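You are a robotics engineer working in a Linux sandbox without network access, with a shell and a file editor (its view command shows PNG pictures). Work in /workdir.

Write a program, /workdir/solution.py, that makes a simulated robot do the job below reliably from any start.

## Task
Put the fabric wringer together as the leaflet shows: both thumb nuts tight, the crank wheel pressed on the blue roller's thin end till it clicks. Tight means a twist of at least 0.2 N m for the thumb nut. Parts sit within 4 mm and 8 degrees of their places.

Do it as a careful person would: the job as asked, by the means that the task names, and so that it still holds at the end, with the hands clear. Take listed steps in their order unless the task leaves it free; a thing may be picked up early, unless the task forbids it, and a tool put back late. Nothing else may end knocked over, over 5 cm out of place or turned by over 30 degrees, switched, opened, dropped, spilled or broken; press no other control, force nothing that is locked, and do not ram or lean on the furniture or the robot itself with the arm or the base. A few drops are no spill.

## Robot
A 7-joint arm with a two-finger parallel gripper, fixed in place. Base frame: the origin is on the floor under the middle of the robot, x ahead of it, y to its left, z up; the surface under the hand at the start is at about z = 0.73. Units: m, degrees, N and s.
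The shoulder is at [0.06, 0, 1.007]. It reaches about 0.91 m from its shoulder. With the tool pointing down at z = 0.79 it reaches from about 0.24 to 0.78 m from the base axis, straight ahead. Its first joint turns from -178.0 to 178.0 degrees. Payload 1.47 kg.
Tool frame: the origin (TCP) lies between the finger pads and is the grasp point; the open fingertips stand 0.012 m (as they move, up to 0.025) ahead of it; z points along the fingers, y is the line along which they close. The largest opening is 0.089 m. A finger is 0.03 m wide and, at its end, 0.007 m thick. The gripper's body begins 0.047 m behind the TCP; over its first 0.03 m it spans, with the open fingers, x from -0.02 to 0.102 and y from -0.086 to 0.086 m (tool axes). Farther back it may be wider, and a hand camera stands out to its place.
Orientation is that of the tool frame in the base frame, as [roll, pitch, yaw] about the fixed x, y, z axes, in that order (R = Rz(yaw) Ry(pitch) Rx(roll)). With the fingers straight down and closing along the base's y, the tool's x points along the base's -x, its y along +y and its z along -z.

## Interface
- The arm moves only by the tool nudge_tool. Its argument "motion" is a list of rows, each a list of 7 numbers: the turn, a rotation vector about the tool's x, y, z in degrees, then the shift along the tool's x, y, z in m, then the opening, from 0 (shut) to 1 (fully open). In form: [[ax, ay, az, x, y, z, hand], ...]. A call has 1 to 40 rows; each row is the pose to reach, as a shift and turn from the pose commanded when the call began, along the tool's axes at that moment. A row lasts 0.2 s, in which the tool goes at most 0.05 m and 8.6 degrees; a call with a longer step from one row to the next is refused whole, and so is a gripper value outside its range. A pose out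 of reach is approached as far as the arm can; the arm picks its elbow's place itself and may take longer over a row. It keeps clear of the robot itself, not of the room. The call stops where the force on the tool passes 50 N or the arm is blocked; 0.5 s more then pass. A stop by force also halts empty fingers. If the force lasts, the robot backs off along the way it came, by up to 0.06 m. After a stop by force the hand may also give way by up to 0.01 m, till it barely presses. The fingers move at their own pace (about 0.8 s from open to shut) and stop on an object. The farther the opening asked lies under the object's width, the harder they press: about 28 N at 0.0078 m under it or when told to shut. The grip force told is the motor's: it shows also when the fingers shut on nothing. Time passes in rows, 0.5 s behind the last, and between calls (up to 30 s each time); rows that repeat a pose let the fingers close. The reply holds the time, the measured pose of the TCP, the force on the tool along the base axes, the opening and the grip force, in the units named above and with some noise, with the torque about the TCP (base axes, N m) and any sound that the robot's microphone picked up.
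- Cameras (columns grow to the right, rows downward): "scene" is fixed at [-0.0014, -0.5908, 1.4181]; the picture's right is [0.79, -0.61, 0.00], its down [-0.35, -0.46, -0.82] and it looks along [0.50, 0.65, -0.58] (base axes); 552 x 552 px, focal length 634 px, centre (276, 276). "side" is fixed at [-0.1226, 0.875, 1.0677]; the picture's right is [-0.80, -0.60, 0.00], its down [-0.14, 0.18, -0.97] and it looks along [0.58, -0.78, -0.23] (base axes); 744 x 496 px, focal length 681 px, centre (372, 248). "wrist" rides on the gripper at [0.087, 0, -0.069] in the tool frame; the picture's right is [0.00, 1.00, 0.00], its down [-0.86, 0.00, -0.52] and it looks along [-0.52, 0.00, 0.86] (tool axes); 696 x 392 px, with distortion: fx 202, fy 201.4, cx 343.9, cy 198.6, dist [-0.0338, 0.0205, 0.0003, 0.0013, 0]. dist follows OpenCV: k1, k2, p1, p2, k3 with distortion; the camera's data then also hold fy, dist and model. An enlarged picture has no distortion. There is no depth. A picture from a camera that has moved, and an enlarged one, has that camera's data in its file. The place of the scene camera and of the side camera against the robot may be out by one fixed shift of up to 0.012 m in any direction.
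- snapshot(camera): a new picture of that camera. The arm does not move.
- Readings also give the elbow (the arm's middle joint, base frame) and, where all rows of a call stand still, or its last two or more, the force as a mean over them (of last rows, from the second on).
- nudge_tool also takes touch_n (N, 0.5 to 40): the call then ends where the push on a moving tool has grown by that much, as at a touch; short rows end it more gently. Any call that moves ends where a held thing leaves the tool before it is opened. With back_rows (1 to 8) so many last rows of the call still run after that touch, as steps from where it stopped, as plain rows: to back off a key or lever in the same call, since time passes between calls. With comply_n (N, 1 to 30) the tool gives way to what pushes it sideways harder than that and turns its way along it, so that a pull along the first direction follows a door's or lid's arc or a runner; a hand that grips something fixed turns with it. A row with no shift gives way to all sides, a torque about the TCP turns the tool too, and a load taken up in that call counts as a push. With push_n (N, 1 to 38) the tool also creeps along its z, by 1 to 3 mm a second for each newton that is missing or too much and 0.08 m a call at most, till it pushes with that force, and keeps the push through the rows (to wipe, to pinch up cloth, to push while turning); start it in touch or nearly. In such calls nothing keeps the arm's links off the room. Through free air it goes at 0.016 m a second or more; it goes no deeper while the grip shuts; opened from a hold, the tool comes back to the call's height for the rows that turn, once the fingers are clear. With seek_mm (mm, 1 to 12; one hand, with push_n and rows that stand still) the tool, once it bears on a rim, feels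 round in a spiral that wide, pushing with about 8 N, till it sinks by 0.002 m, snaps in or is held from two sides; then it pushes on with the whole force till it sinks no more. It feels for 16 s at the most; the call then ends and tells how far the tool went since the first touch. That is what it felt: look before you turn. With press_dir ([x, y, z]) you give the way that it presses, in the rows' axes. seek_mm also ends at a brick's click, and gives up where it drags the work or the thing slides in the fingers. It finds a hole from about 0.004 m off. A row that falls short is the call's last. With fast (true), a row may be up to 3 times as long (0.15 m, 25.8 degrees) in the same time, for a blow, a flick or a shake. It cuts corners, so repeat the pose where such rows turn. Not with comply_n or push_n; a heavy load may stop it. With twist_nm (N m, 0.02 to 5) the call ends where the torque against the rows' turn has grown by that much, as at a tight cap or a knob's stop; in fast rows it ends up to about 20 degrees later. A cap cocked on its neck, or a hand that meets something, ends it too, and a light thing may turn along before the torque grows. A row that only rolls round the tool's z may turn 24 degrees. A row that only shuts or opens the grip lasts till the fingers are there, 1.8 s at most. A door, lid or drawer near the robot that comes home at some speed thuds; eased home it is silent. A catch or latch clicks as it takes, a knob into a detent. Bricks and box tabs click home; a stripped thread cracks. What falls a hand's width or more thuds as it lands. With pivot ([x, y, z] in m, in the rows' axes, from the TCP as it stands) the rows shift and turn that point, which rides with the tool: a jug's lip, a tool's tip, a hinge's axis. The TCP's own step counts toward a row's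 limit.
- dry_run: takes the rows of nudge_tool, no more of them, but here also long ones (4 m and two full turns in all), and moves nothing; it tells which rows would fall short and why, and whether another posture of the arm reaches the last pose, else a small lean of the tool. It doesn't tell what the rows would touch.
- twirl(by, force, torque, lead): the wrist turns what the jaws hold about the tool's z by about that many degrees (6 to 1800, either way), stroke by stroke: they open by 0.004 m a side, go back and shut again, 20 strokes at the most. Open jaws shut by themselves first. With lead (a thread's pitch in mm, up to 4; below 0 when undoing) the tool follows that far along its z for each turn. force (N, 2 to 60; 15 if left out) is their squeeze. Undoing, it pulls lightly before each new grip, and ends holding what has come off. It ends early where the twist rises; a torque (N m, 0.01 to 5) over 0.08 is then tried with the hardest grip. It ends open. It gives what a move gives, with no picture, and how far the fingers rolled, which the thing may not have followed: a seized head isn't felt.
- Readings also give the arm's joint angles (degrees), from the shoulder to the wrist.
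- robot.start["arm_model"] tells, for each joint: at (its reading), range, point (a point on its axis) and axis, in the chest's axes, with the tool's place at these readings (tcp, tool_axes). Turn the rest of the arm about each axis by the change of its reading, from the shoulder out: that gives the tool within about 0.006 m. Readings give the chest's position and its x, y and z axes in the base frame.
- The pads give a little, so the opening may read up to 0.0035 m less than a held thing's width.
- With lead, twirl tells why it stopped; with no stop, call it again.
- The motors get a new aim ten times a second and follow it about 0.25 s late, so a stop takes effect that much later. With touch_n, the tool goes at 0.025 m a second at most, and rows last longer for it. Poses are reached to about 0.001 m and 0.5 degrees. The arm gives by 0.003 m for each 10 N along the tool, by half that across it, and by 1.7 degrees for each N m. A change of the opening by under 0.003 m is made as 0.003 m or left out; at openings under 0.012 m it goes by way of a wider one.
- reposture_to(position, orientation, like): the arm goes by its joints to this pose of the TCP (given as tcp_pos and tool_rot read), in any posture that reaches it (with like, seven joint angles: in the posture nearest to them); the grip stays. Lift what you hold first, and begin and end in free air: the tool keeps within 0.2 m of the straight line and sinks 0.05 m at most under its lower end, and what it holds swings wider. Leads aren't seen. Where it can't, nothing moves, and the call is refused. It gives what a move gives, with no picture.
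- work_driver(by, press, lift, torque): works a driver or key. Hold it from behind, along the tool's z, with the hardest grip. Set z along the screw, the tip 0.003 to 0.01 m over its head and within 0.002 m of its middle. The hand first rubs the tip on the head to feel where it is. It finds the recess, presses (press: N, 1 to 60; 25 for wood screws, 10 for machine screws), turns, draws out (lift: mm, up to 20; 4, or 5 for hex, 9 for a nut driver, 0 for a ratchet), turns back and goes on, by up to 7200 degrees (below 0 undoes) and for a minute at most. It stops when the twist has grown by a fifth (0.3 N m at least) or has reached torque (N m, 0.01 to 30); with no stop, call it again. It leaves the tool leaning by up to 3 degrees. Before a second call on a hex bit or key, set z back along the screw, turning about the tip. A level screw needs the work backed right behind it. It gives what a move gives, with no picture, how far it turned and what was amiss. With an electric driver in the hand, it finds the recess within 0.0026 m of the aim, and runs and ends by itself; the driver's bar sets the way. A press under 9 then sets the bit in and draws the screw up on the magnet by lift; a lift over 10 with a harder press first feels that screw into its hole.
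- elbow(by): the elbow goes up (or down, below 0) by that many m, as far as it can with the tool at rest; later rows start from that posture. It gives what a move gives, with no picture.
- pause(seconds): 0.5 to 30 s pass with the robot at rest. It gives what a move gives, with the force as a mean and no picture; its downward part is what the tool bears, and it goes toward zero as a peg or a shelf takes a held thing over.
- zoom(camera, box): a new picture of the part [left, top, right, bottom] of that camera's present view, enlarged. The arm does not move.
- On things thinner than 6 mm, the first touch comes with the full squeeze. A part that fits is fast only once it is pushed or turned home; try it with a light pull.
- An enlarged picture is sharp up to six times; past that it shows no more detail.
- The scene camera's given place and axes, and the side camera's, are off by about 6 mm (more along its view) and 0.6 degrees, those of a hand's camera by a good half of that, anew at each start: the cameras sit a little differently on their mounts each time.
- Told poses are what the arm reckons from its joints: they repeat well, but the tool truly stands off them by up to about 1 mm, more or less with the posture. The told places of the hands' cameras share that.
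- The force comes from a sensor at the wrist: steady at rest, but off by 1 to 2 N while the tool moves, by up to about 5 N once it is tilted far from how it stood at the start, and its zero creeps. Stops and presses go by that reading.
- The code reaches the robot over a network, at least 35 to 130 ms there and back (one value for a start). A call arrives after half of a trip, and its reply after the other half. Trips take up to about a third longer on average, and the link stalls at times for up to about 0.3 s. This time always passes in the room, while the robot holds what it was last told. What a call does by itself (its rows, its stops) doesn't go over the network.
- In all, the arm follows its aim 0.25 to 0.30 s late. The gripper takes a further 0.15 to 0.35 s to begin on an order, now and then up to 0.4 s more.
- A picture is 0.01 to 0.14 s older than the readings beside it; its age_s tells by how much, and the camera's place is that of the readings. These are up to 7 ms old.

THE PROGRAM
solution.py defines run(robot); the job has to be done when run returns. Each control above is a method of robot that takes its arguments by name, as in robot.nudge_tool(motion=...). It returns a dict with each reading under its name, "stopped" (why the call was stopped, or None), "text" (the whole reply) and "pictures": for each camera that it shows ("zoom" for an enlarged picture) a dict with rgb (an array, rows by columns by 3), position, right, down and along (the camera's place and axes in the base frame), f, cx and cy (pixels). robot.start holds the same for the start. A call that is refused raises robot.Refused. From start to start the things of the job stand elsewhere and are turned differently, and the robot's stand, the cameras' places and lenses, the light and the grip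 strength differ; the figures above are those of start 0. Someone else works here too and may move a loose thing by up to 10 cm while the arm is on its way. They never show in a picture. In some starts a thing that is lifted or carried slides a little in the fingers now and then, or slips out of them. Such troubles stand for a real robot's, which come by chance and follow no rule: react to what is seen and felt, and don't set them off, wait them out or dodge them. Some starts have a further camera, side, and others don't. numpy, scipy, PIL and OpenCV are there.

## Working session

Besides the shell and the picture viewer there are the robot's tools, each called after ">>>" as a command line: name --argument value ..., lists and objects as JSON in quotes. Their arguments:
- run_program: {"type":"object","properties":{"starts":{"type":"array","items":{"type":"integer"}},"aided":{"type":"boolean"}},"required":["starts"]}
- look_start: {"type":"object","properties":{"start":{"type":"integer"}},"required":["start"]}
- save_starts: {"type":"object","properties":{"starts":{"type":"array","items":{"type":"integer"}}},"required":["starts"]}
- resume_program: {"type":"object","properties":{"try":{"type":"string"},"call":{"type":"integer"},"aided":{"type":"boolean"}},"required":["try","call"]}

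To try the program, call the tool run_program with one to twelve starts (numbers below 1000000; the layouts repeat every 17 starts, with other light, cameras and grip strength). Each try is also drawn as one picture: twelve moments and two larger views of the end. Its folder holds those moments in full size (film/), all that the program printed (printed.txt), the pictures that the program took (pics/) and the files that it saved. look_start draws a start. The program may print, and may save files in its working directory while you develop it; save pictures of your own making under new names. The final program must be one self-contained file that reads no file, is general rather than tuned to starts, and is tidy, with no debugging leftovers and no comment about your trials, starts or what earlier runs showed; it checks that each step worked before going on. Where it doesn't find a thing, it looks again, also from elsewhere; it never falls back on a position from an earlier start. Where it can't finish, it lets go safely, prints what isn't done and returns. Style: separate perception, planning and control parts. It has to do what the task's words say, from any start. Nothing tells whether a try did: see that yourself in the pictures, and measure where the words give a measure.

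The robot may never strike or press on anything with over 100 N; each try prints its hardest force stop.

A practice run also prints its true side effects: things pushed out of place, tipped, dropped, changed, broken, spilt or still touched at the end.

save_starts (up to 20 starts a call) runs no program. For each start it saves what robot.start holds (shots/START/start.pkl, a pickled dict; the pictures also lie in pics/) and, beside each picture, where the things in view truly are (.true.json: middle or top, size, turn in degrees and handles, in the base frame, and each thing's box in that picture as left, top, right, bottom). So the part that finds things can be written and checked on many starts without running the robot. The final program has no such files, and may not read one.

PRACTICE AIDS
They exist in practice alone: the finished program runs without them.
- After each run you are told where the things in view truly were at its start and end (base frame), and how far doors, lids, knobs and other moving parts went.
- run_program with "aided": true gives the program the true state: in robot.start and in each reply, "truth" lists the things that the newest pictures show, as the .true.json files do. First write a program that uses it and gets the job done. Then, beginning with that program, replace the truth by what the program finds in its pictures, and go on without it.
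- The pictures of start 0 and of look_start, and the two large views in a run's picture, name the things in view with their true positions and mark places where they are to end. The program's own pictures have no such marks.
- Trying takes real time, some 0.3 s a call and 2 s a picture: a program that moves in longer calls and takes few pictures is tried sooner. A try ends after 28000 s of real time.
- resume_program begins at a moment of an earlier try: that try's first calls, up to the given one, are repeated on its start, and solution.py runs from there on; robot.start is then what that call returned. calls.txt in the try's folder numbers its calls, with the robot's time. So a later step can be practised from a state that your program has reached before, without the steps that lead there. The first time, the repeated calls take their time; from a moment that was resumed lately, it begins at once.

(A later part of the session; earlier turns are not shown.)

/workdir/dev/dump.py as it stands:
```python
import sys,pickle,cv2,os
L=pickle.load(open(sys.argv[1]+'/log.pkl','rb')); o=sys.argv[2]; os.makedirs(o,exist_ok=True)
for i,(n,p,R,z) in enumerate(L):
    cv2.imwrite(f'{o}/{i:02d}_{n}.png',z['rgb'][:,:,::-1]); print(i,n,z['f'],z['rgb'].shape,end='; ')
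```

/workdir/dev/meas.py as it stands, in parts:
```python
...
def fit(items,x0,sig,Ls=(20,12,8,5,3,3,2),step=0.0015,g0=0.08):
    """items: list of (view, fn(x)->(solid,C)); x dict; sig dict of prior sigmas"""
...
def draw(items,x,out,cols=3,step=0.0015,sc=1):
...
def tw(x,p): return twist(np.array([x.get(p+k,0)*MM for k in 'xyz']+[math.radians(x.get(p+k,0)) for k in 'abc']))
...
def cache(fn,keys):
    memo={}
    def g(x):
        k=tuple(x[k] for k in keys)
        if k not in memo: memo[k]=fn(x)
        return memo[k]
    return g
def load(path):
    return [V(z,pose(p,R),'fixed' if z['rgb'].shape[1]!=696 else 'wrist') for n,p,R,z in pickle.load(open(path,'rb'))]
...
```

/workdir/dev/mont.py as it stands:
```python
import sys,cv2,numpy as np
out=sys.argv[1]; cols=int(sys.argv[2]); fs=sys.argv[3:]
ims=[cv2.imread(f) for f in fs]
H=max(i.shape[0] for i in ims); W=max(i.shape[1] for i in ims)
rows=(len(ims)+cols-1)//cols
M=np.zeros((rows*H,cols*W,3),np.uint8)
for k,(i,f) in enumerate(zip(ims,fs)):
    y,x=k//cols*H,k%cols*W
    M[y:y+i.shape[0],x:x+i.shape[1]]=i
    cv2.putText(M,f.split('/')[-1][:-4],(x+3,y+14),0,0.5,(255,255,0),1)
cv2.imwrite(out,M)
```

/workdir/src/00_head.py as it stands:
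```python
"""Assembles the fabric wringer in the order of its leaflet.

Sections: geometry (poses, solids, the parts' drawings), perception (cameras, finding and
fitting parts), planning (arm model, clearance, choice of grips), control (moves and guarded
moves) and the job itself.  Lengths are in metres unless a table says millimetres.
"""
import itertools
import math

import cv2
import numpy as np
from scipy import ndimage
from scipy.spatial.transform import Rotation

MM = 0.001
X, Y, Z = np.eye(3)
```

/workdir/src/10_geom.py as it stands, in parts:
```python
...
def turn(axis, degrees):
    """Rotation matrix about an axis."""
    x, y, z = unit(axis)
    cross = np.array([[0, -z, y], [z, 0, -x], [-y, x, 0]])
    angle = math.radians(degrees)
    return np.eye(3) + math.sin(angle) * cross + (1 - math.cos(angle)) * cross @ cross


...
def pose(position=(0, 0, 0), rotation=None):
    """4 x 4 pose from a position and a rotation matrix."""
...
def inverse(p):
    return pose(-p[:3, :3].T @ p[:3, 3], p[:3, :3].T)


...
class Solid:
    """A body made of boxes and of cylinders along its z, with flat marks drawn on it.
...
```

```bash
cd /workdir; d=$(ls -d runs/* | tail -1); python3 dev/dump.py $d dev/d3; python3 dev/mont.py dev/m.png 3 dev/d3/*;  sed -n 4,62p $d/printed.txt | cut -c1-200
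```

```text
0 nut 1096.8 (390, 696, 3); 1 nut 1176.5 (390, 696, 3); 2 wheel 834.0 (390, 696, 3); 3 wheel 767.0 (390, 696, 3); 4 pan 678.9 (390, 696, 3); 5 pan 748.4 (390, 696, 3); 6 rods 485.8 (390, 696, 3); 7 rodsL 963.5 (390, 696, 3); 8 rodsR 967.2 (390, 696, 3); 9 bar 484.9 (390, 696, 3); 10 barR 965.9 (390, 696, 3); 11 barL 962.2 (390, 696, 3); 12 rollers 456.3 (390, 696, 3); 13 blueR 1167.3 (390, 696, 3); 14 whiteR 1032.9 (390, 696, 3); 15 blueL 1160.1 (390, 696, 3); 16 whiteL 1030.0 (390, 696, 3); 17 frame 470.8 (390, 696, 3); 18 fing0.0888 517.9 (390, 696, 3); 19 fing0.05 517.9 (390, 696, 3); 20 fing0.02 517.9 (390, 696, 3); go [0.5  0.1  0.96] -> [0.5009, 0.1001, 0.9612] [179.9, 0.1, 0.2] F [0.0, 0.0, 0.5] T [0.01, 0.0, 0.0] w 0.0888 0.1 q [4.1, -2.8, 8.6, 121.0, 0.4, 61.9, 12.3] stop None t 10.5 [] 
raw [0 0 0] [0 0 0] 1 {} moved [-0.5  0.1  0.4] [0.  0.1 0. ] [0.5004, 0.1, 0.9608] [179.9, 0.0, 0.2] 11.3 [0.1, -0.1, 0.1]
raw [0 0 0] [0 0 0] 1 {} moved [ 0.1 -0.1 -0.1] [0. 0. 0.] [0.5005, 0.1001, 0.9609] [179.9, 0.0, 0.2] 12.1 [-0.1, 0.0, 0.0]
raw [0 0 0] [0 0 0] 1 {} moved [-0.   0.1  0. ] [0. 0. 0.] [0.5005, 0.1, 0.9609] [179.9, 0.0, 0.2] 12.9 [0.0, -0.1, 0.1]
raw [0 0 0] [0.3 0.  0. ] 1 {} moved [ 0.  -0.1 -0. ] [0. 0. 0.] [0.5005, 0.1001, 0.9609] [179.9, 0.0, 0.2] 13.7 [0.1, -0.2, 0.0]
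raw [0 0 0] [0.3 0.  0. ] 1 {} moved [0. 0. 0.] [0. 0. 0.] [0.5005, 0.1001, 0.9609] [179.9, 0.0, 0.2] 14.5 [0.0, -0.2, 0.1]
raw [0 0 0] [0.3 0.  0. ] 1 {} moved [0.8 0.6 0.2] [0. 0. 0.] [0.5013, 0.0995, 0.9607] [179.9, 0.0, 0.2] 15.3 [0.0, -0.1, 0.2]
raw [0 0 0] [0.3 0.  0. ] 1 {} moved [ 0.  -0.1 -0. ] [0. 0. 0.] [0.5013, 0.0996, 0.9607] [179.9, 0.0, 0.2] 16.1 [-0.2, -0.2, 0.0]
raw [0 0 0] [-0.3  0.   0. ] 1 {} moved [0. 0. 0.] [0. 0. 0.] [0.5013, 0.0996, 0.9607] [179.9, 0.0, 0.2] 16.9 [-0.1, -0.1, 0.1]
raw [0 0 0] [-0.3  0.   0. ] 1 {} moved [0. 0. 0.] [0. 0. 0.] [0.5013, 0.0996, 0.9607] [179.9, 0.0, 0.2] 17.8 [0.0, -0.3, 0.0]
raw [0 0 0] [-0.3  0.   0. ] 1 {} moved [-0.8 -1.  -0. ] [0. 0. 0.] [0.5005, 0.1006, 0.9607] [179.9, 0.0, 0.2] 18.6 [0.1, 0.0, 0.0]
raw [0 0 0] [-0.3  0.   0. ] 1 {} moved [ 0.1  0.1 -0.1] [0. 0. 0.] [0.5006, 0.1005, 0.9608] [179.9, 0.0, 0.2] 19.4 [0.0, -0.1, 0.1]
raw [0 0 0] [0. 1. 0.] 1 {} moved [0.2 1.8 0.1] [0. 0. 0.] [0.5008, 0.0987, 0.9607] [179.9, 0.0, 0.2] 20.2 [0.1, 0.1, 0.1]
raw [0 0 0] [0. 1. 0.] 1 {} moved [-0.8  0.9  0. ] [-0.  -0.   0.1] [0.5, 0.0978, 0.9607] [179.9, 0.0, 0.1] 21.0 [0.3, 0.0, 0.4]
raw [0 0 0] [0. 1. 0.] 1 {} moved [ 0.8  0.5 -0.2] [0. 0. 0.] [0.5008, 0.0973, 0.9609] [179.9, 0.0, 0.1] 21.8 [0.3, 0.0, 0.1]
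raw [0 0 0] [ 0. -1.  0.] 3 {} moved [-0.9 -0.7  0.2] [ 0.   0.  -0.1] [0.4999, 0.098, 0.9607] [179.9, 0.0, 0.2] 23.0 [0.1, -0.1, 0.1]
raw [0 0 0] [ 0. -1.  0.] 3 {} moved [ 0.7 -0.9 -0.1] [0. 0. 0.] [0.5006, 0.0989, 0.9608] [179.9, 0.0, 0.2] 24.2 [0.0, 0.0, 0.3]
raw [0 0 0] [ 0. -1.  0.] 3 {} moved [-0.1 -1.4 -0.1] [0. 0. 0.] [0.5005, 0.1003, 0.9609] [179.9, 0.0, 0.2] 25.4 [0.1, 0.0, 0.1]
raw [0.2 0.  0. ] [0 0 0] 1 {} moved [0. 0. 0.] [0. 0. 0.] [0.5005, 0.1003, 0.9609] [179.9, 0.0, 0.2] 26.4 [0.1, -0.1, 0.3]
raw [0.2 0.  0. ] [0 0 0] 1 {} moved [-0.1  0.1  0.1] [0.4 0.3 0.1] [0.5004, 0.1002, 0.9608] [-179.7, -0.3, 0.1] 27.3 [0.1, -0.2, 0.3]
raw [0.2 0.  0. ] [0 0 0] 1 {} moved [ 0.1  0.2 -0.2] [ 0.3 -0.4  0. ] [0.5005, 0.1, 0.961] [-179.4, 0.1, 0.1] 28.1 [-0.1, -0.1, 0.4]
raw [-0.2  0.   0. ] [0 0 0] 1 {} moved [ 0.  -0.1  0.2] [-0.  -0.  -0.1] [0.5005, 0.1001, 0.9608] [-179.4, 0.1, 0.2] 28.9 [-0.1, -0.1, 0.5]
raw [-0.2  0.   0. ] [0 0 0] 1 {} moved [-0.1 -0.4 -0.1] [-0.5  0.1 -0. ] [0.5004, 0.1005, 0.9609] [-179.9, 0.0, 0.2] 29.7 [-0.2, 0.6, 0.0]
raw [-0.2  0.   0. ] [0 0 0] 1 {} moved [ 0.  -0.1  0. ] [ 0.1 -0.1  0.1] [0.5004, 0.1006, 0.9609] [-179.8, 0.1, 0.1] 30.5 [-0.2, 0.1, 0.3]
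raw [0 0 0] [ 0.  0. 20.] 1 {} moved [-0.1  0.9 20.5] [0. 0. 0.] [0.5003, 0.0998, 0.9404] [-179.8, 0.1, 0.1] 31.3 [0.1, -0.1, 0.2]
raw [0 0 0] [  0.   0. -20.] 1 {} moved [ -0.2  -0.3 -20.5] [0.  0.1 0.1] [0.5001, 0.1, 0.9609] [-179.8, 0.0, 0.0] 32.1 [0.2, 0.1, 0.6]
raw [0 0 0] [ 0.  0. 20.] 1 {} moved [ 0.  -0.1 20.6] [-0.  -0.2 -0.1] [0.5001, 0.1002, 0.9403] [-179.8, 0.2, 0.1] 32.9 [-0.4, 0.2, 0.1]
raw [0 0 0] [  0.   0. -20.] 1 {} moved [ -0.2   0.  -20. ] [ 0.   0.2 -0. ] [0.5, 0.1001, 0.9603] [-179.8, 0.0, 0.1] 33.7 [0.2, -0.2, 0.4]
raw [0 0 0] [ 0.  0. 20.] 1 {} moved [ 0.7  0.1 19.8] [-0.  -0.1  0. ] [0.5007, 0.1001, 0.9405] [-179.8, 0.1, 0.1] 34.5 [-0.1, -0.1, 0.3]
raw [0 0 0] [  0.   0. -20.] 1 {} moved [ -0.6  -0.3 -19.6] [0. 0. 0.] [0.5001, 0.1003, 0.9601] [-179.8, 0.1, 0.1] 35.4 [-0.5, -0.2, -0.1]
raw [0 0 0] [ 0.  0. 20.] 1 {} moved [-0.2  0.6 19.7] [0. 0. 0.] [0.4999, 0.0998, 0.9404] [-179.8, 0.1, 0.1] 36.2 [-0.4, 0.0, 0.3]
raw [0 0 0] [  0.   0. -20.] 1 {} moved [ -0.   -0.4 -19.9] [0. 0. 0.] [0.4999, 0.1001, 0.9603] [-179.8, 0.1, 0.1] 37.0 [-0.5, -0.2, 0.5]
raw [0 0 0] [ 0.  0. 20.] 1 {'touch_n': 5} moved [ 0.1  0.3 20.1] [0. 0. 0.] [0.5, 0.0999, 0.9402] [-179.8, 0.1, 0.1] 38.4 [-0.1, -0.1, 0.2]
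raw [0 0 0] [  0.   0. -20.] 1 {'touch_n': 5} moved [ -0.2  -0.5 -20.6] [ 0.   0.1 -0. ] [0.4998, 0.1003, 0.9608] [-179.8, 0.0, 0.1] 39.8 [0.1, -0.1, 0.2]
raw [0 0 0] [ 0.  0. 20.] 1 {'touch_n': 5} moved [ 0.5  0.1 20.7] [-0.  -0.2  0. ] [0.5003, 0.1003, 0.9401] [-179.8, 0.2, 0.1] 41.2 [0.0, -0.2, 0.2]
raw [0 0 0] [  0.   0. -20.] 1 {'touch_n': 5} moved [ -0.6   0.4 -20.9] [ 0.   0.2 -0. ] [0.4998, 0.0998, 0.961] [-179.8, 0.0, 0.1] 42.6 [0.0, -0.2, 0.0]
raw [0 0 0] [ 0.  0. 20.] 1 {'touch_n': 5} moved [ 0.2 -0.1 20.8] [-0.  -0.1  0. ] [0.5, 0.1, 0.9402] [-179.8, 0.1, 0.1] 44.0 [-0.1, -0.3, 0.2]
raw [0 0 0] [  0.   0. -20.] 1 {'touch_n': 5} moved [ -0.   -0.1 -20.3] [ 0.   0.1 -0. ] [0.5, 0.1, 0.9605] [-179.8, 0.0, 0.1] 45.4 [0.0, -0.1, 0.2]
raw [0 0 0] [ 0.  0. 20.] 1 {'touch_n': 5} moved [ 0.   0.1 19.2] [-0.  -0.1  0. ] [0.5, 0.1, 0.9413] [-179.8, 0.1, 0.1] 47.6 [-0.1, -0.1, 0.6]
raw [0 0 0] [  0.   0. -20.] 1 {'touch_n': 5} moved [ -0.   -0.5 -20. ] [0. 0. 0.] [0.5, 0.1004, 0.9613] [-179.8, 0.1, 0.1] 49.0 [0.0, -0.1, 0.2]
raw [0 0 0] [ 0.  0. 20.] 10 {} moved [ 0.5  0.1 20.4] [0. 0. 0.] [0.5005, 0.1004, 0.9409] [-179.8, 0.1, 0.1] 51.6 [-0.3, 0.0, 0.3]
raw [0 0 0] [  0.   0. -20.] 10 {} moved [ -0.3  -0.3 -19.8] [0. 0. 0.] [0.5002, 0.1006, 0.9607] [-179.8, 0.1, 0.1] 55.0 [0.0, -0.1, 0.3]
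raw [0 0 0] [ 0.  0. 20.] 10 {} moved [-0.4  0.7 20.8] [0. 0. 0.] [0.4998, 0.1, 0.9399] [-179.8, 0.1, 0.1] 57.6 [-0.1, -0.2, 0.3]
raw [0 0 0] [  0.   0. -20.] 10 {} moved [  0.1  -0.2 -20.3] [0. 0. 0.] [0.4999, 0.1001, 0.9602] [-179.8, 0.1, 0.1] 60.2 [0.0, 0.0, 0.2]
raw [0 0 0] [ 0.  0. 20.] 10 {} moved [ 0.7 -0.1 20.5] [0. 0. 0.] [0.5006, 0.1003, 0.9397] [-179.8, 0.1, 0.1] 62.8 [-0.2, 0.0, 0.2]
raw [0 0 0] [  0.   0. -20.] 10 {} moved [ -0.5   0.3 -20.9] [0. 0. 0.] [0.5001, 0.0999, 0.9606] [-179.8, 0.1, 0.1] 65.4 [-0.3, 0.0, 0.4]
raw [0 0 0] [ 0.  0. 20.] 10 {} moved [ 0.4  0.1 20.9] [0. 0. 0.] [0.5005, 0.0999, 0.9397] [-179.8, 0.1, 0.1] 68.0 [-0.1, 0.1, 0.3]
raw [0 0 0] [  0.   0. -20.] 10 {} moved [ -0.3  -0.2 -20.7] [0. 0. 0.] [0.5002, 0.1, 0.9604] [-179.8, 0.1, 0.1] 70.6 [0.1, -0.3, 0.5]
time_s: 72.2
tcp_pos: [0.5002, 0.1001, 0.9601]
tool_rot: [-179.8, 0.1, 0.1]
ft_force: [0.0, -0.2, 0.4]
mean force: [0.01, -0.23, 0.34]
wrist_torque: [0.02, -0.01, 0.0]
grip_width: 0.0888
gripper_force: 0.1
joint angles: [4.3, -2.9, 8.3, 121.4, 0.7, 61.5, 12.1]
elbow: [0.096, 0.0101, 1.302]
chest position: [0.0001, -0.0, 1.007]
```

View /workdir/dev/m.png

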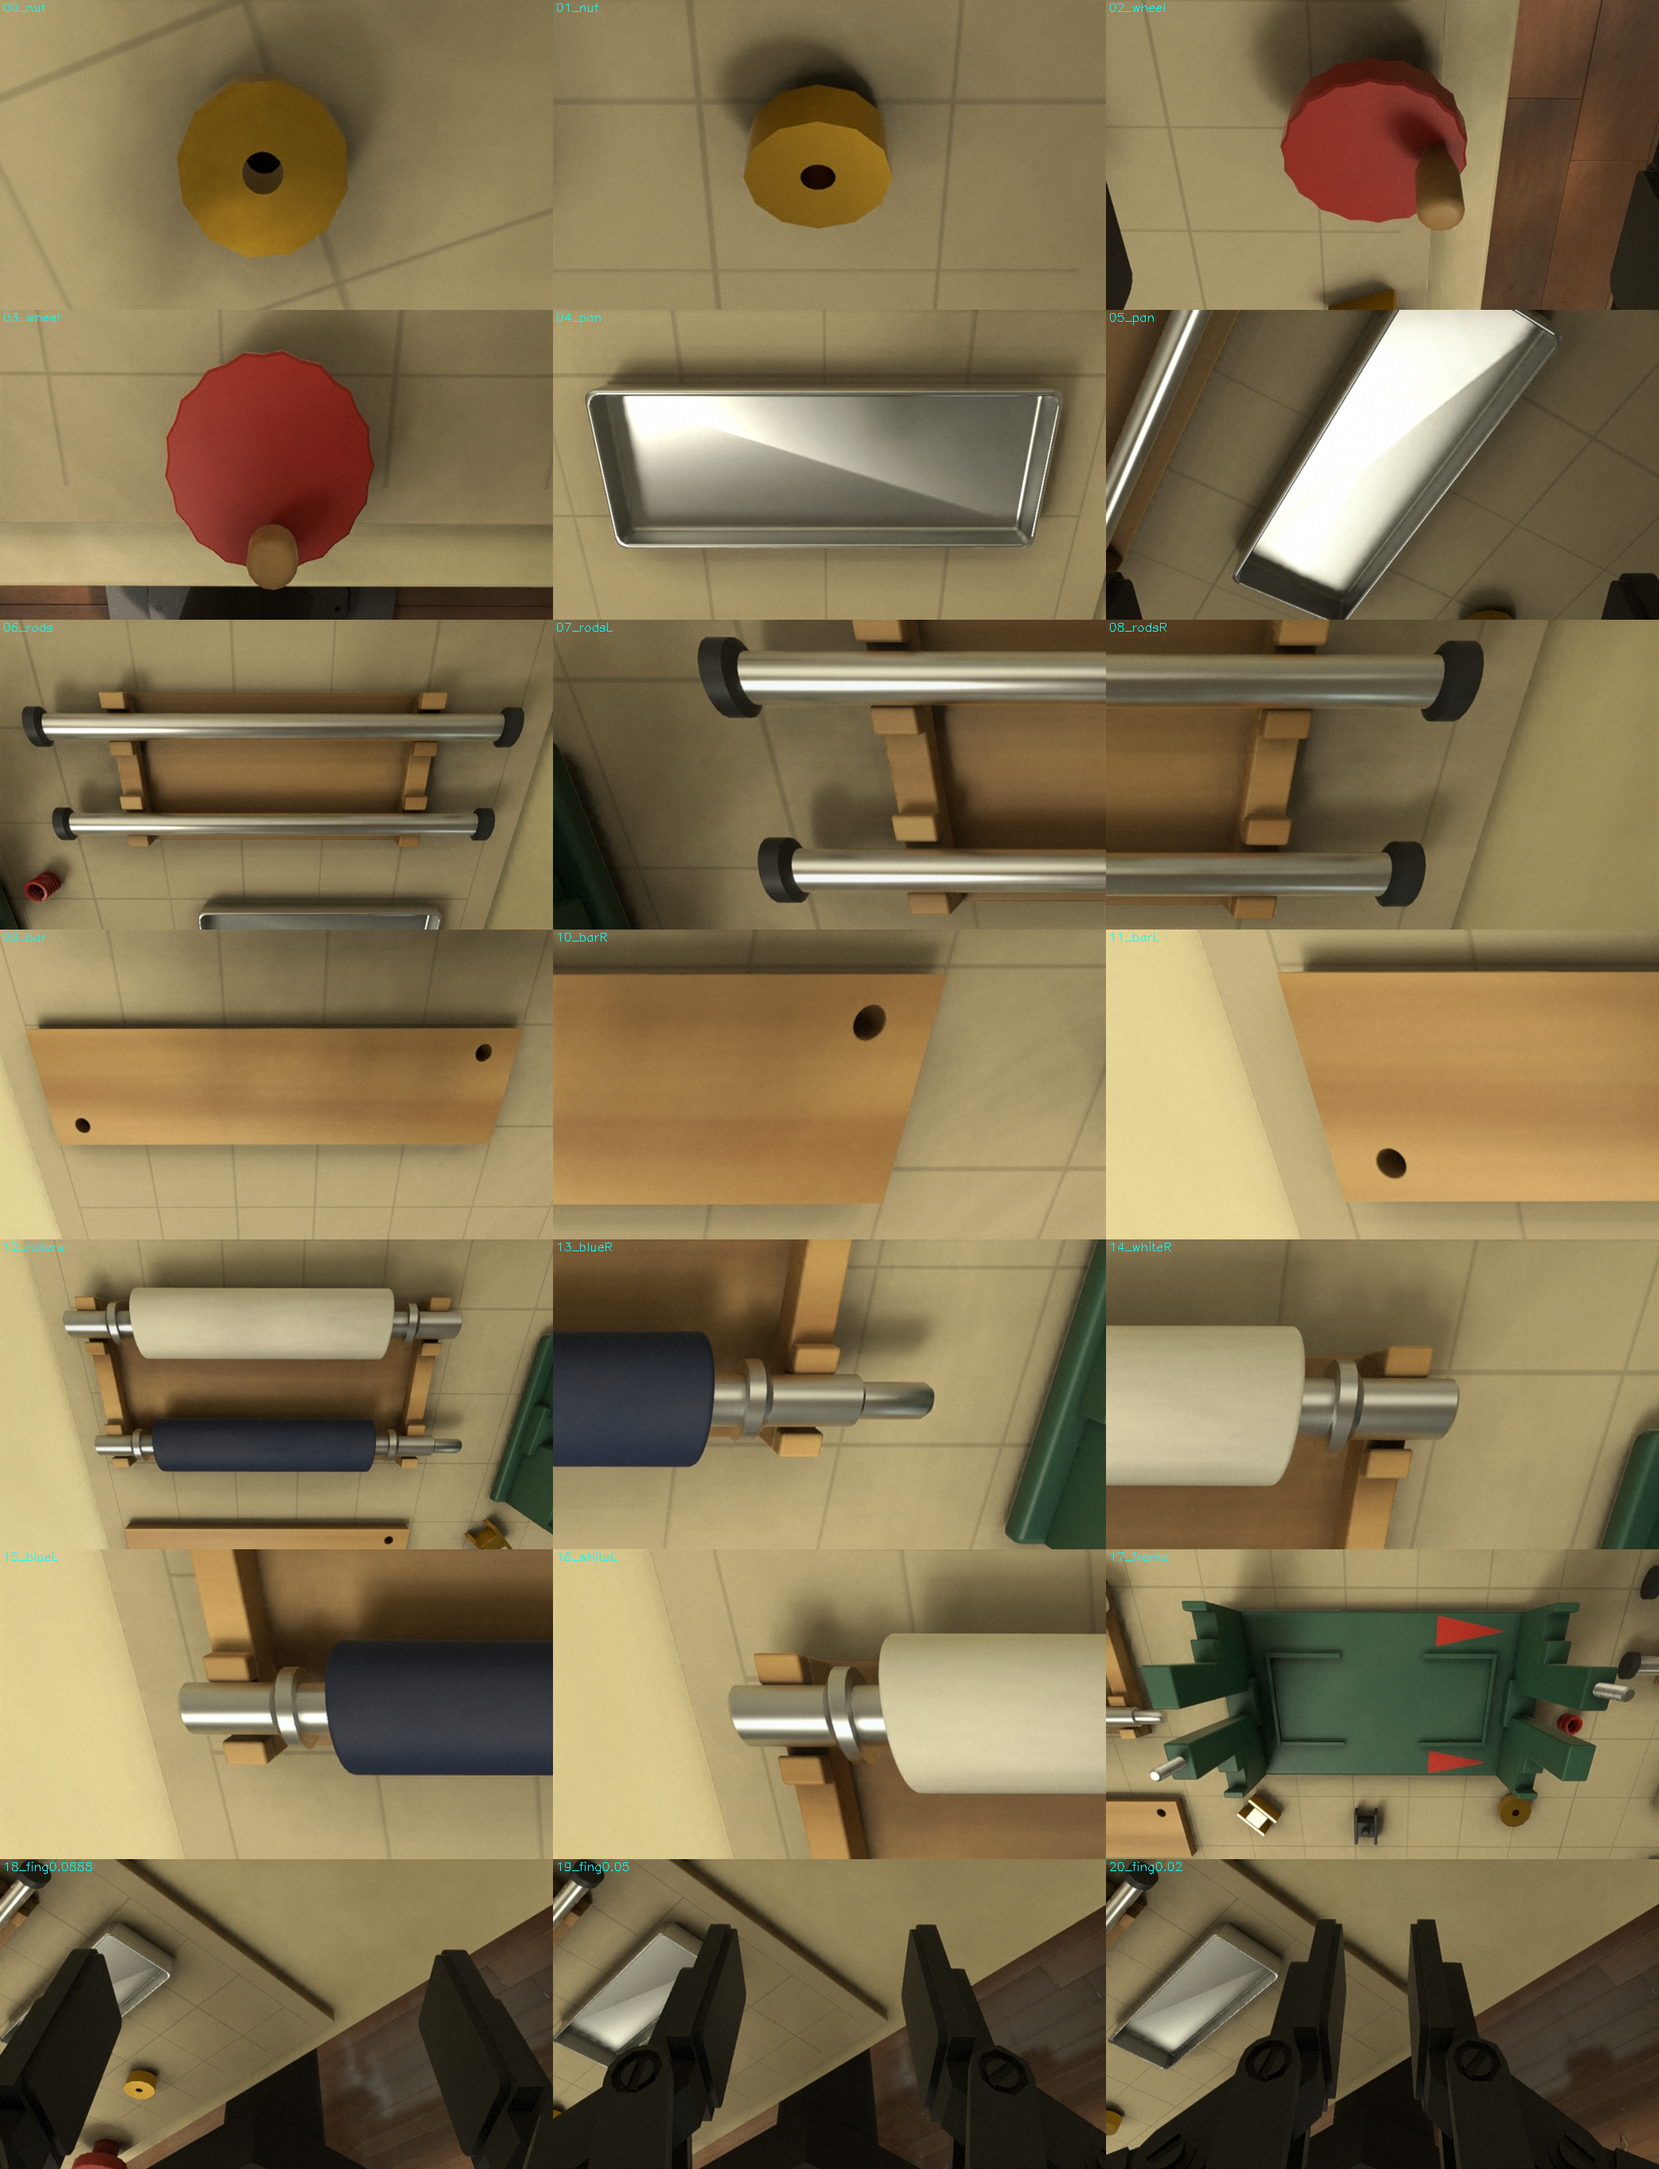

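```bash
cd /workdir; cat > dev/m_parts.py <<'E'
exec(open('/workdir/dev/meas.py').read())
A=load('/workdir/runs/005_start0/log.pkl'); B=load('/workdir/runs/006_start0/log.pkl')
X0=pickle.load(open('/workdir/dev/x_frame3.pkl','rb'))
ALL=[]
def go(name,views,P0,D,mk,free='xyc',fix=(),step=0.0007,Ls=(14,10,8,5,4,3,2,2),t=1.):
    so=cache(mk,list(D))
    def item(v,p,j): return v,lambda x:(so(x),inverse(v.told@tw(X0,p)@tw(x,f'v{j}'))@P0@tw(x,'P'))
    items=[item(v,p,j) for j,(v,p) in enumerate(views)]
    sig={'P'+k:t for k in free}
    for j,(v,p) in enumerate(views):
        sig.update({f'v{j}x':.3,f'v{j}y':.3} if p=='w' else {f'v{j}x':1,f'v{j}y':1})
    x={**D,**{k:0 for k in sig}}
    print(name); import io,contextlib
    with contextlib.redirect_stdout(io.StringIO()): x=fit(items,x,sig,Ls=(14,10,6),step=step)
    sig.update({k:1.5 for k in D if k not in fix})
    x=fit(items,x,sig,Ls=Ls[2:],step=step)
    for v,fn in items: ALL.append((v,(lambda fn,x:lambda _:fn(x))(fn,x)))
def H(d,top): return [(d['i']*s,d['o']*s,-d['l'],d['l'],0,d['h']) for s in (-1,1)]+[(-d['i'],d['i'],-d['c'],d['c'],0,top)]
S='S';w='w'
which=sys.argv[1]
if which=='a':
  go('bearing',[(A[18],w),(A[19],w),(A[43],S)],pose([0.298,0.074,0.739],turn(Z,-68)),dict(i=7.5,o=10.5,l=15,h=18,c=7.5,ch=18),lambda d:Solid(H(d,d['ch'])),free='xyzc')
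  go('block',[(A[20],w),(A[21],w),(A[43],S)],pose([0.28,0.197,0.739],turn(Z,60)),dict(i=7.5,o=10.5,l=15,h=18,c=7.5,r=4,p=26),lambda d:Solid(H(d,d['h']),[(0,0,d['r'],d['h'],d['p'])]),free='xyzc')
  go('spring',[(A[22],w),(A[23],w),(A[43],S)],pose([0.292,0.11,0.739]),dict(r=7,h=20,ri=4.7),lambda d:Solid([],[(0,0,d['r'],0,d['h'])],rings=[(0,0,d['ri'],d['h'])]),free='xyz')
  go('nut',[(B[0],w),(B[1],w)],pose([0.343,-0.172,0.739]),dict(r=13.8,h=15,ri=3.3,c=7,ch=4),lambda d:Solid([],[(0,0,d['r'],d['ch'],d['h']),(0,0,d['c'],0,d['ch'])],rings=[(0,0,d['ri'],d['h'])]),free='xy')
  go('nut2',[(A[40],S)],pose([0.408,-0.019,0.739]),dict(r=13.8,h=15,ri=3.3,c=7,ch=4),lambda d:Solid([],[(0,0,d['r'],d['ch'],d['h']),(0,0,d['c'],0,d['ch'])],rings=[(0,0,d['ri'],d['h'])]),free='xy')
  go('wheel',[(B[2],w),(B[3],w),(A[39],S)],pose([0.295,-0.039,0.739],turn(Z,-177)),dict(r=27.7,z0=20,z1=31,hub=14,hx=20,hr=6.3,hz=55),lambda d:Solid([],[(0,0,d['r'],d['z0'],d['z1']),(0,0,d['hub'],0,d['z0']),(d['hx'],0,d['hr'],d['z1']+8,d['hz'])]),free='xyzc')
else:
  go('pan',[(B[4],w),(B[5],w),(A[39],S)],pose([0.438,-0.228,0.739],turn(Z,-90)),dict(l=80,w=28,h=16),lambda d:Solid([(-d['l'],d['l'],-d['w'],d['w'],0,d['h'])]),free='xyzc',step=0.0015)
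  go('bar',[(B[9],w),(B[10],w),(B[11],w)],pose([0.389,0.407,0.739],turn(Z,-90)),dict(l=121,w=28,h=12,hx=105,hy=17.5,r=3.8),lambda d:Solid([(-d['l'],d['l'],-d['w'],d['w'],0,d['h'])],rings=[(s*d['hx'],s*d['hy'],d['r'],d['h']) for s in (-1,1)]),free='xyzc',fix=('l',),step=0.001)
  LY=turn(X,90)
  go('rod',[(B[6],w),(B[7],w),(B[8],w)],pose([0.523,-0.198,0.757],LY),dict(r=6,c=9,a=114,b=121),lambda d:Solid([],[(0,0,d['r'],-d['a'],d['a'])]+[(0,0,d['c'],s*d['a'],s*d['b']) for s in (-1,1)]),free='xyzb',step=0.001)
  def roller(d,thin):
    return Solid([],[(0,0,d['R'],-d['l'],d['l']),(0,0,d['j'],-d['e'],d['e'])]+[(0,0,d['c'],s*d['c0'],s*d['c1']) for s in (-1,1)]+([(0,0,d['t'],d['e'],d['te'])] if thin else []))
  go('blue',[(B[12],w),(B[13],w),(B[15],w),(A[34],w),(A[37],S)],pose([0.489,0.407,0.764],LY),dict(R=18,l=78,j=7,e=119,c=11,c0=88,c1=92,t=5,te=139),lambda d:roller(d,1),free='xyzb',step=0.001)
  go('white',[(B[12],w),(B[14],w),(B[16],w)],pose([0.561,0.407,0.764],LY),dict(R=18,l=78,j=7,e=119,c=11,c0=88,c1=92),lambda d:roller(d,0),free='xyzb',step=0.001)
import copy
draw([(copy.copy(v),f) for v,f in ALL],None,'/workdir/dev/m.png',step=0.001)
E
python3 dev/m_parts.py a | sed 's/ v[0-9][xy]=[^ ]*//g'
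```

```text
bearing
n 1207 medres 0.21 Px=-0.07~0.20 Py=-0.07~0.20 Pz=-0.30~0.56 Pc=-0.05~0.10 i=8.03~0.04 o=10.26~0.04 l=14.91~0.04 h=17.88~0.10 c=7.14~0.04 ch=17.50~0.14
block
n 1298 medres 0.3 Px=-0.09~0.20 Py=-0.20~0.21 Pz=0.99~0.48 Pc=-0.52~0.10 i=7.59~0.03 o=10.57~0.03 l=14.75~0.05 h=17.36~0.09 c=7.12~0.04 r=3.88~0.05 p=25.93~0.18
spring
n 447 medres 0.5 Px=0.00~0.21 Py=-0.10~0.22 Pz=-0.09~0.65 r=6.78~0.04 h=18.98~0.16 ri=4.68~0.05
nut
n 404 medres 0.44 Px=0.36~0.21 Py=0.25~0.30 r=13.65~0.05 h=14.87~0.46 ri=3.27~0.05 c=7.00~1.50 ch=4.67~0.49
nut2
n 276 medres 0.18 Px=0.49~0.78 Py=-0.14~0.90 r=13.71~0.09 h=14.92~0.16 ri=3.13~0.19 c=6.99~0.19 ch=4.89~0.18
wheel
n 1335 medres 0.61 Px=-0.34~0.19 Py=-0.33~0.23 Pz=-0.69~0.36 Pc=0.05~0.31 r=27.36~0.05 z0=19.69~0.13 z1=30.35~0.12 hub=13.43~0.10 hx=18.12~0.07 hr=6.23~0.05 hz=54.91~0.18
```

View /workdir/dev/m.png

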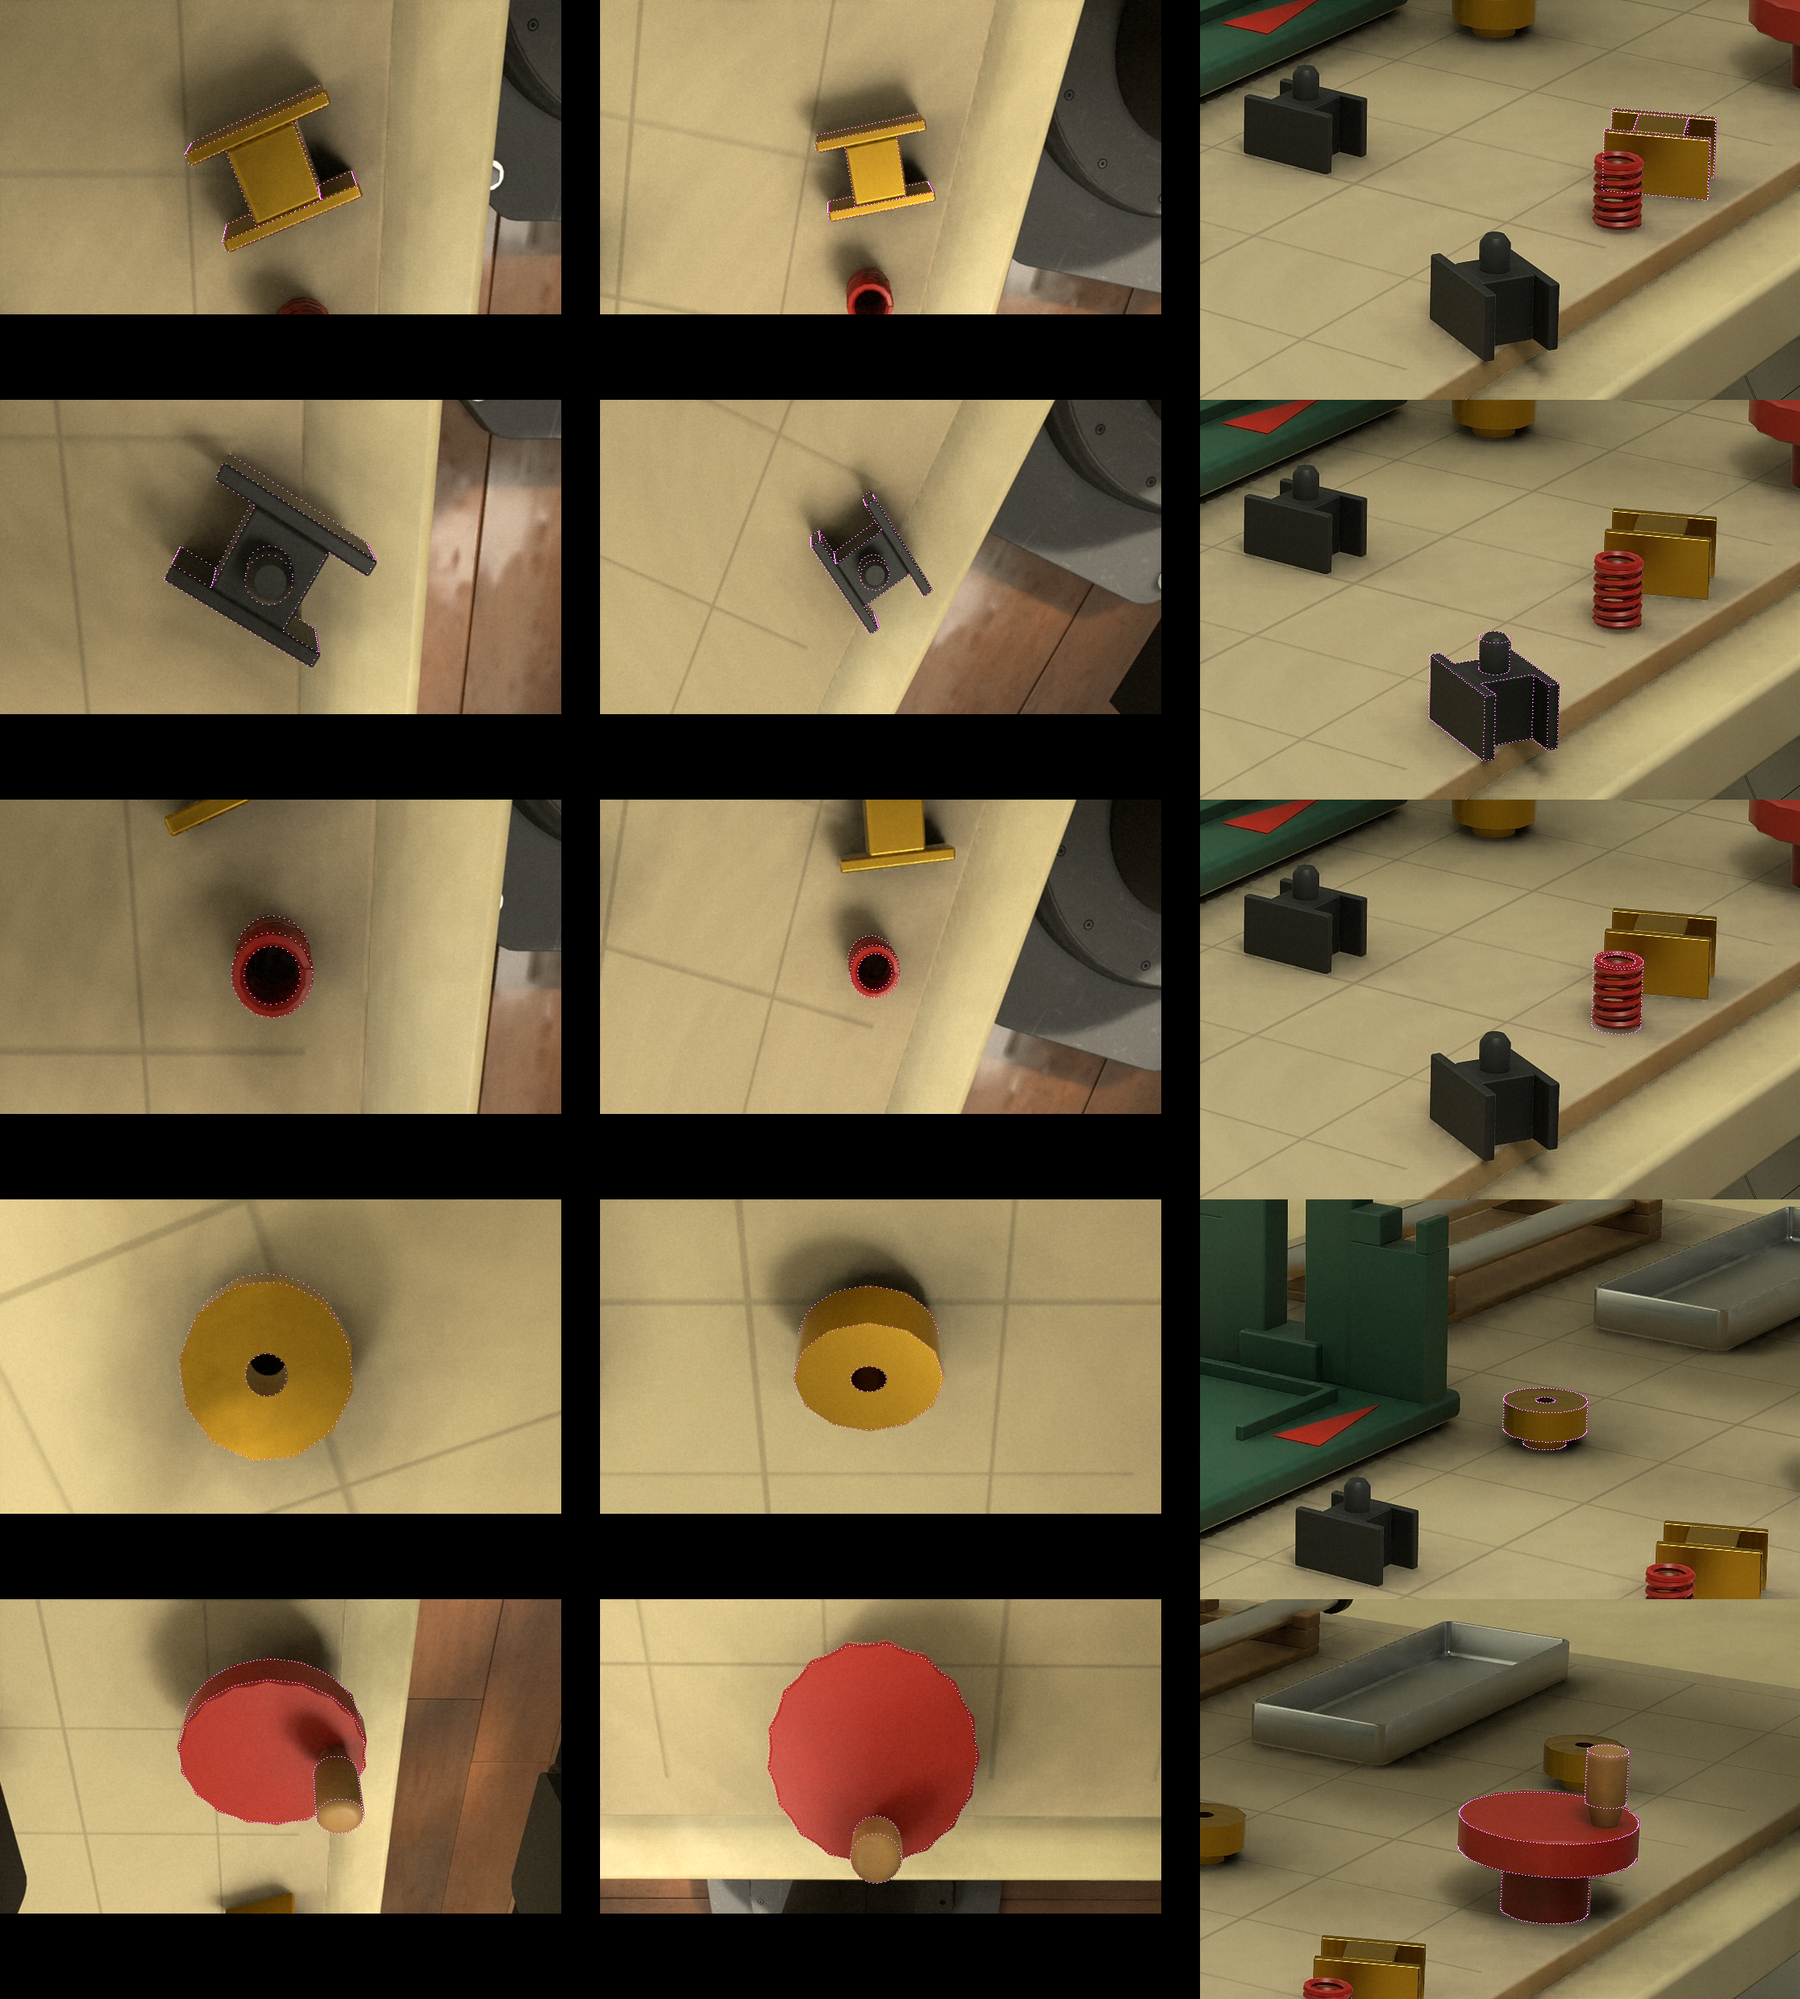

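```bash
cd /workdir; python3 dev/m_parts.py b | sed 's/ v[0-9][xy]=[^ ]*//g'; cp dev/m.png dev/m2.png
```

```text
pan
n 1209 medres 0.47 Px=0.10~0.24 Py=0.00~0.20 Pz=-0.90~0.34 Pc=0.30~0.05 l=79.53~0.14 w=27.15~0.06 h=15.62~0.10
bar
n 1176 medres 0.18 Px=0.06~0.18 Py=0.20~0.15 Pz=0.57~0.83 Pc=-0.10~0.03 w=28.06~0.03 h=11.94~0.84 hx=104.97~0.10 hy=17.50~0.09 r=3.85~0.06
rod
n 1198 medres 0.28 Px=0.23~0.27 Py=-0.17~0.88 Pz=0.29~0.18 Pb=-0.12~0.03 r=5.97~0.04 c=8.82~0.08 a=113.57~0.46 b=121.31~0.49
blue
n 1608 medres 0.37 Px=0.24~0.15 Py=0.52~0.27 Pz=-1.48~0.17 Pb=-0.09~0.05 R=17.10~0.09 l=76.75~0.14 j=6.97~0.04 e=120.04~0.17 c=10.96~0.06 c0=87.98~0.13 c1=92.43~0.14 t=4.95~0.05 te=139.53~0.22
white
n 920 medres 0.31 Px=0.22~0.15 Py=0.79~0.90 Pz=-1.38~0.18 Pb=-0.09~0.04 R=17.27~0.20 l=76.65~0.29 j=6.95~0.04 e=119.99~0.44 c=10.88~0.09 c0=87.94~0.31 c1=92.39~0.34
```

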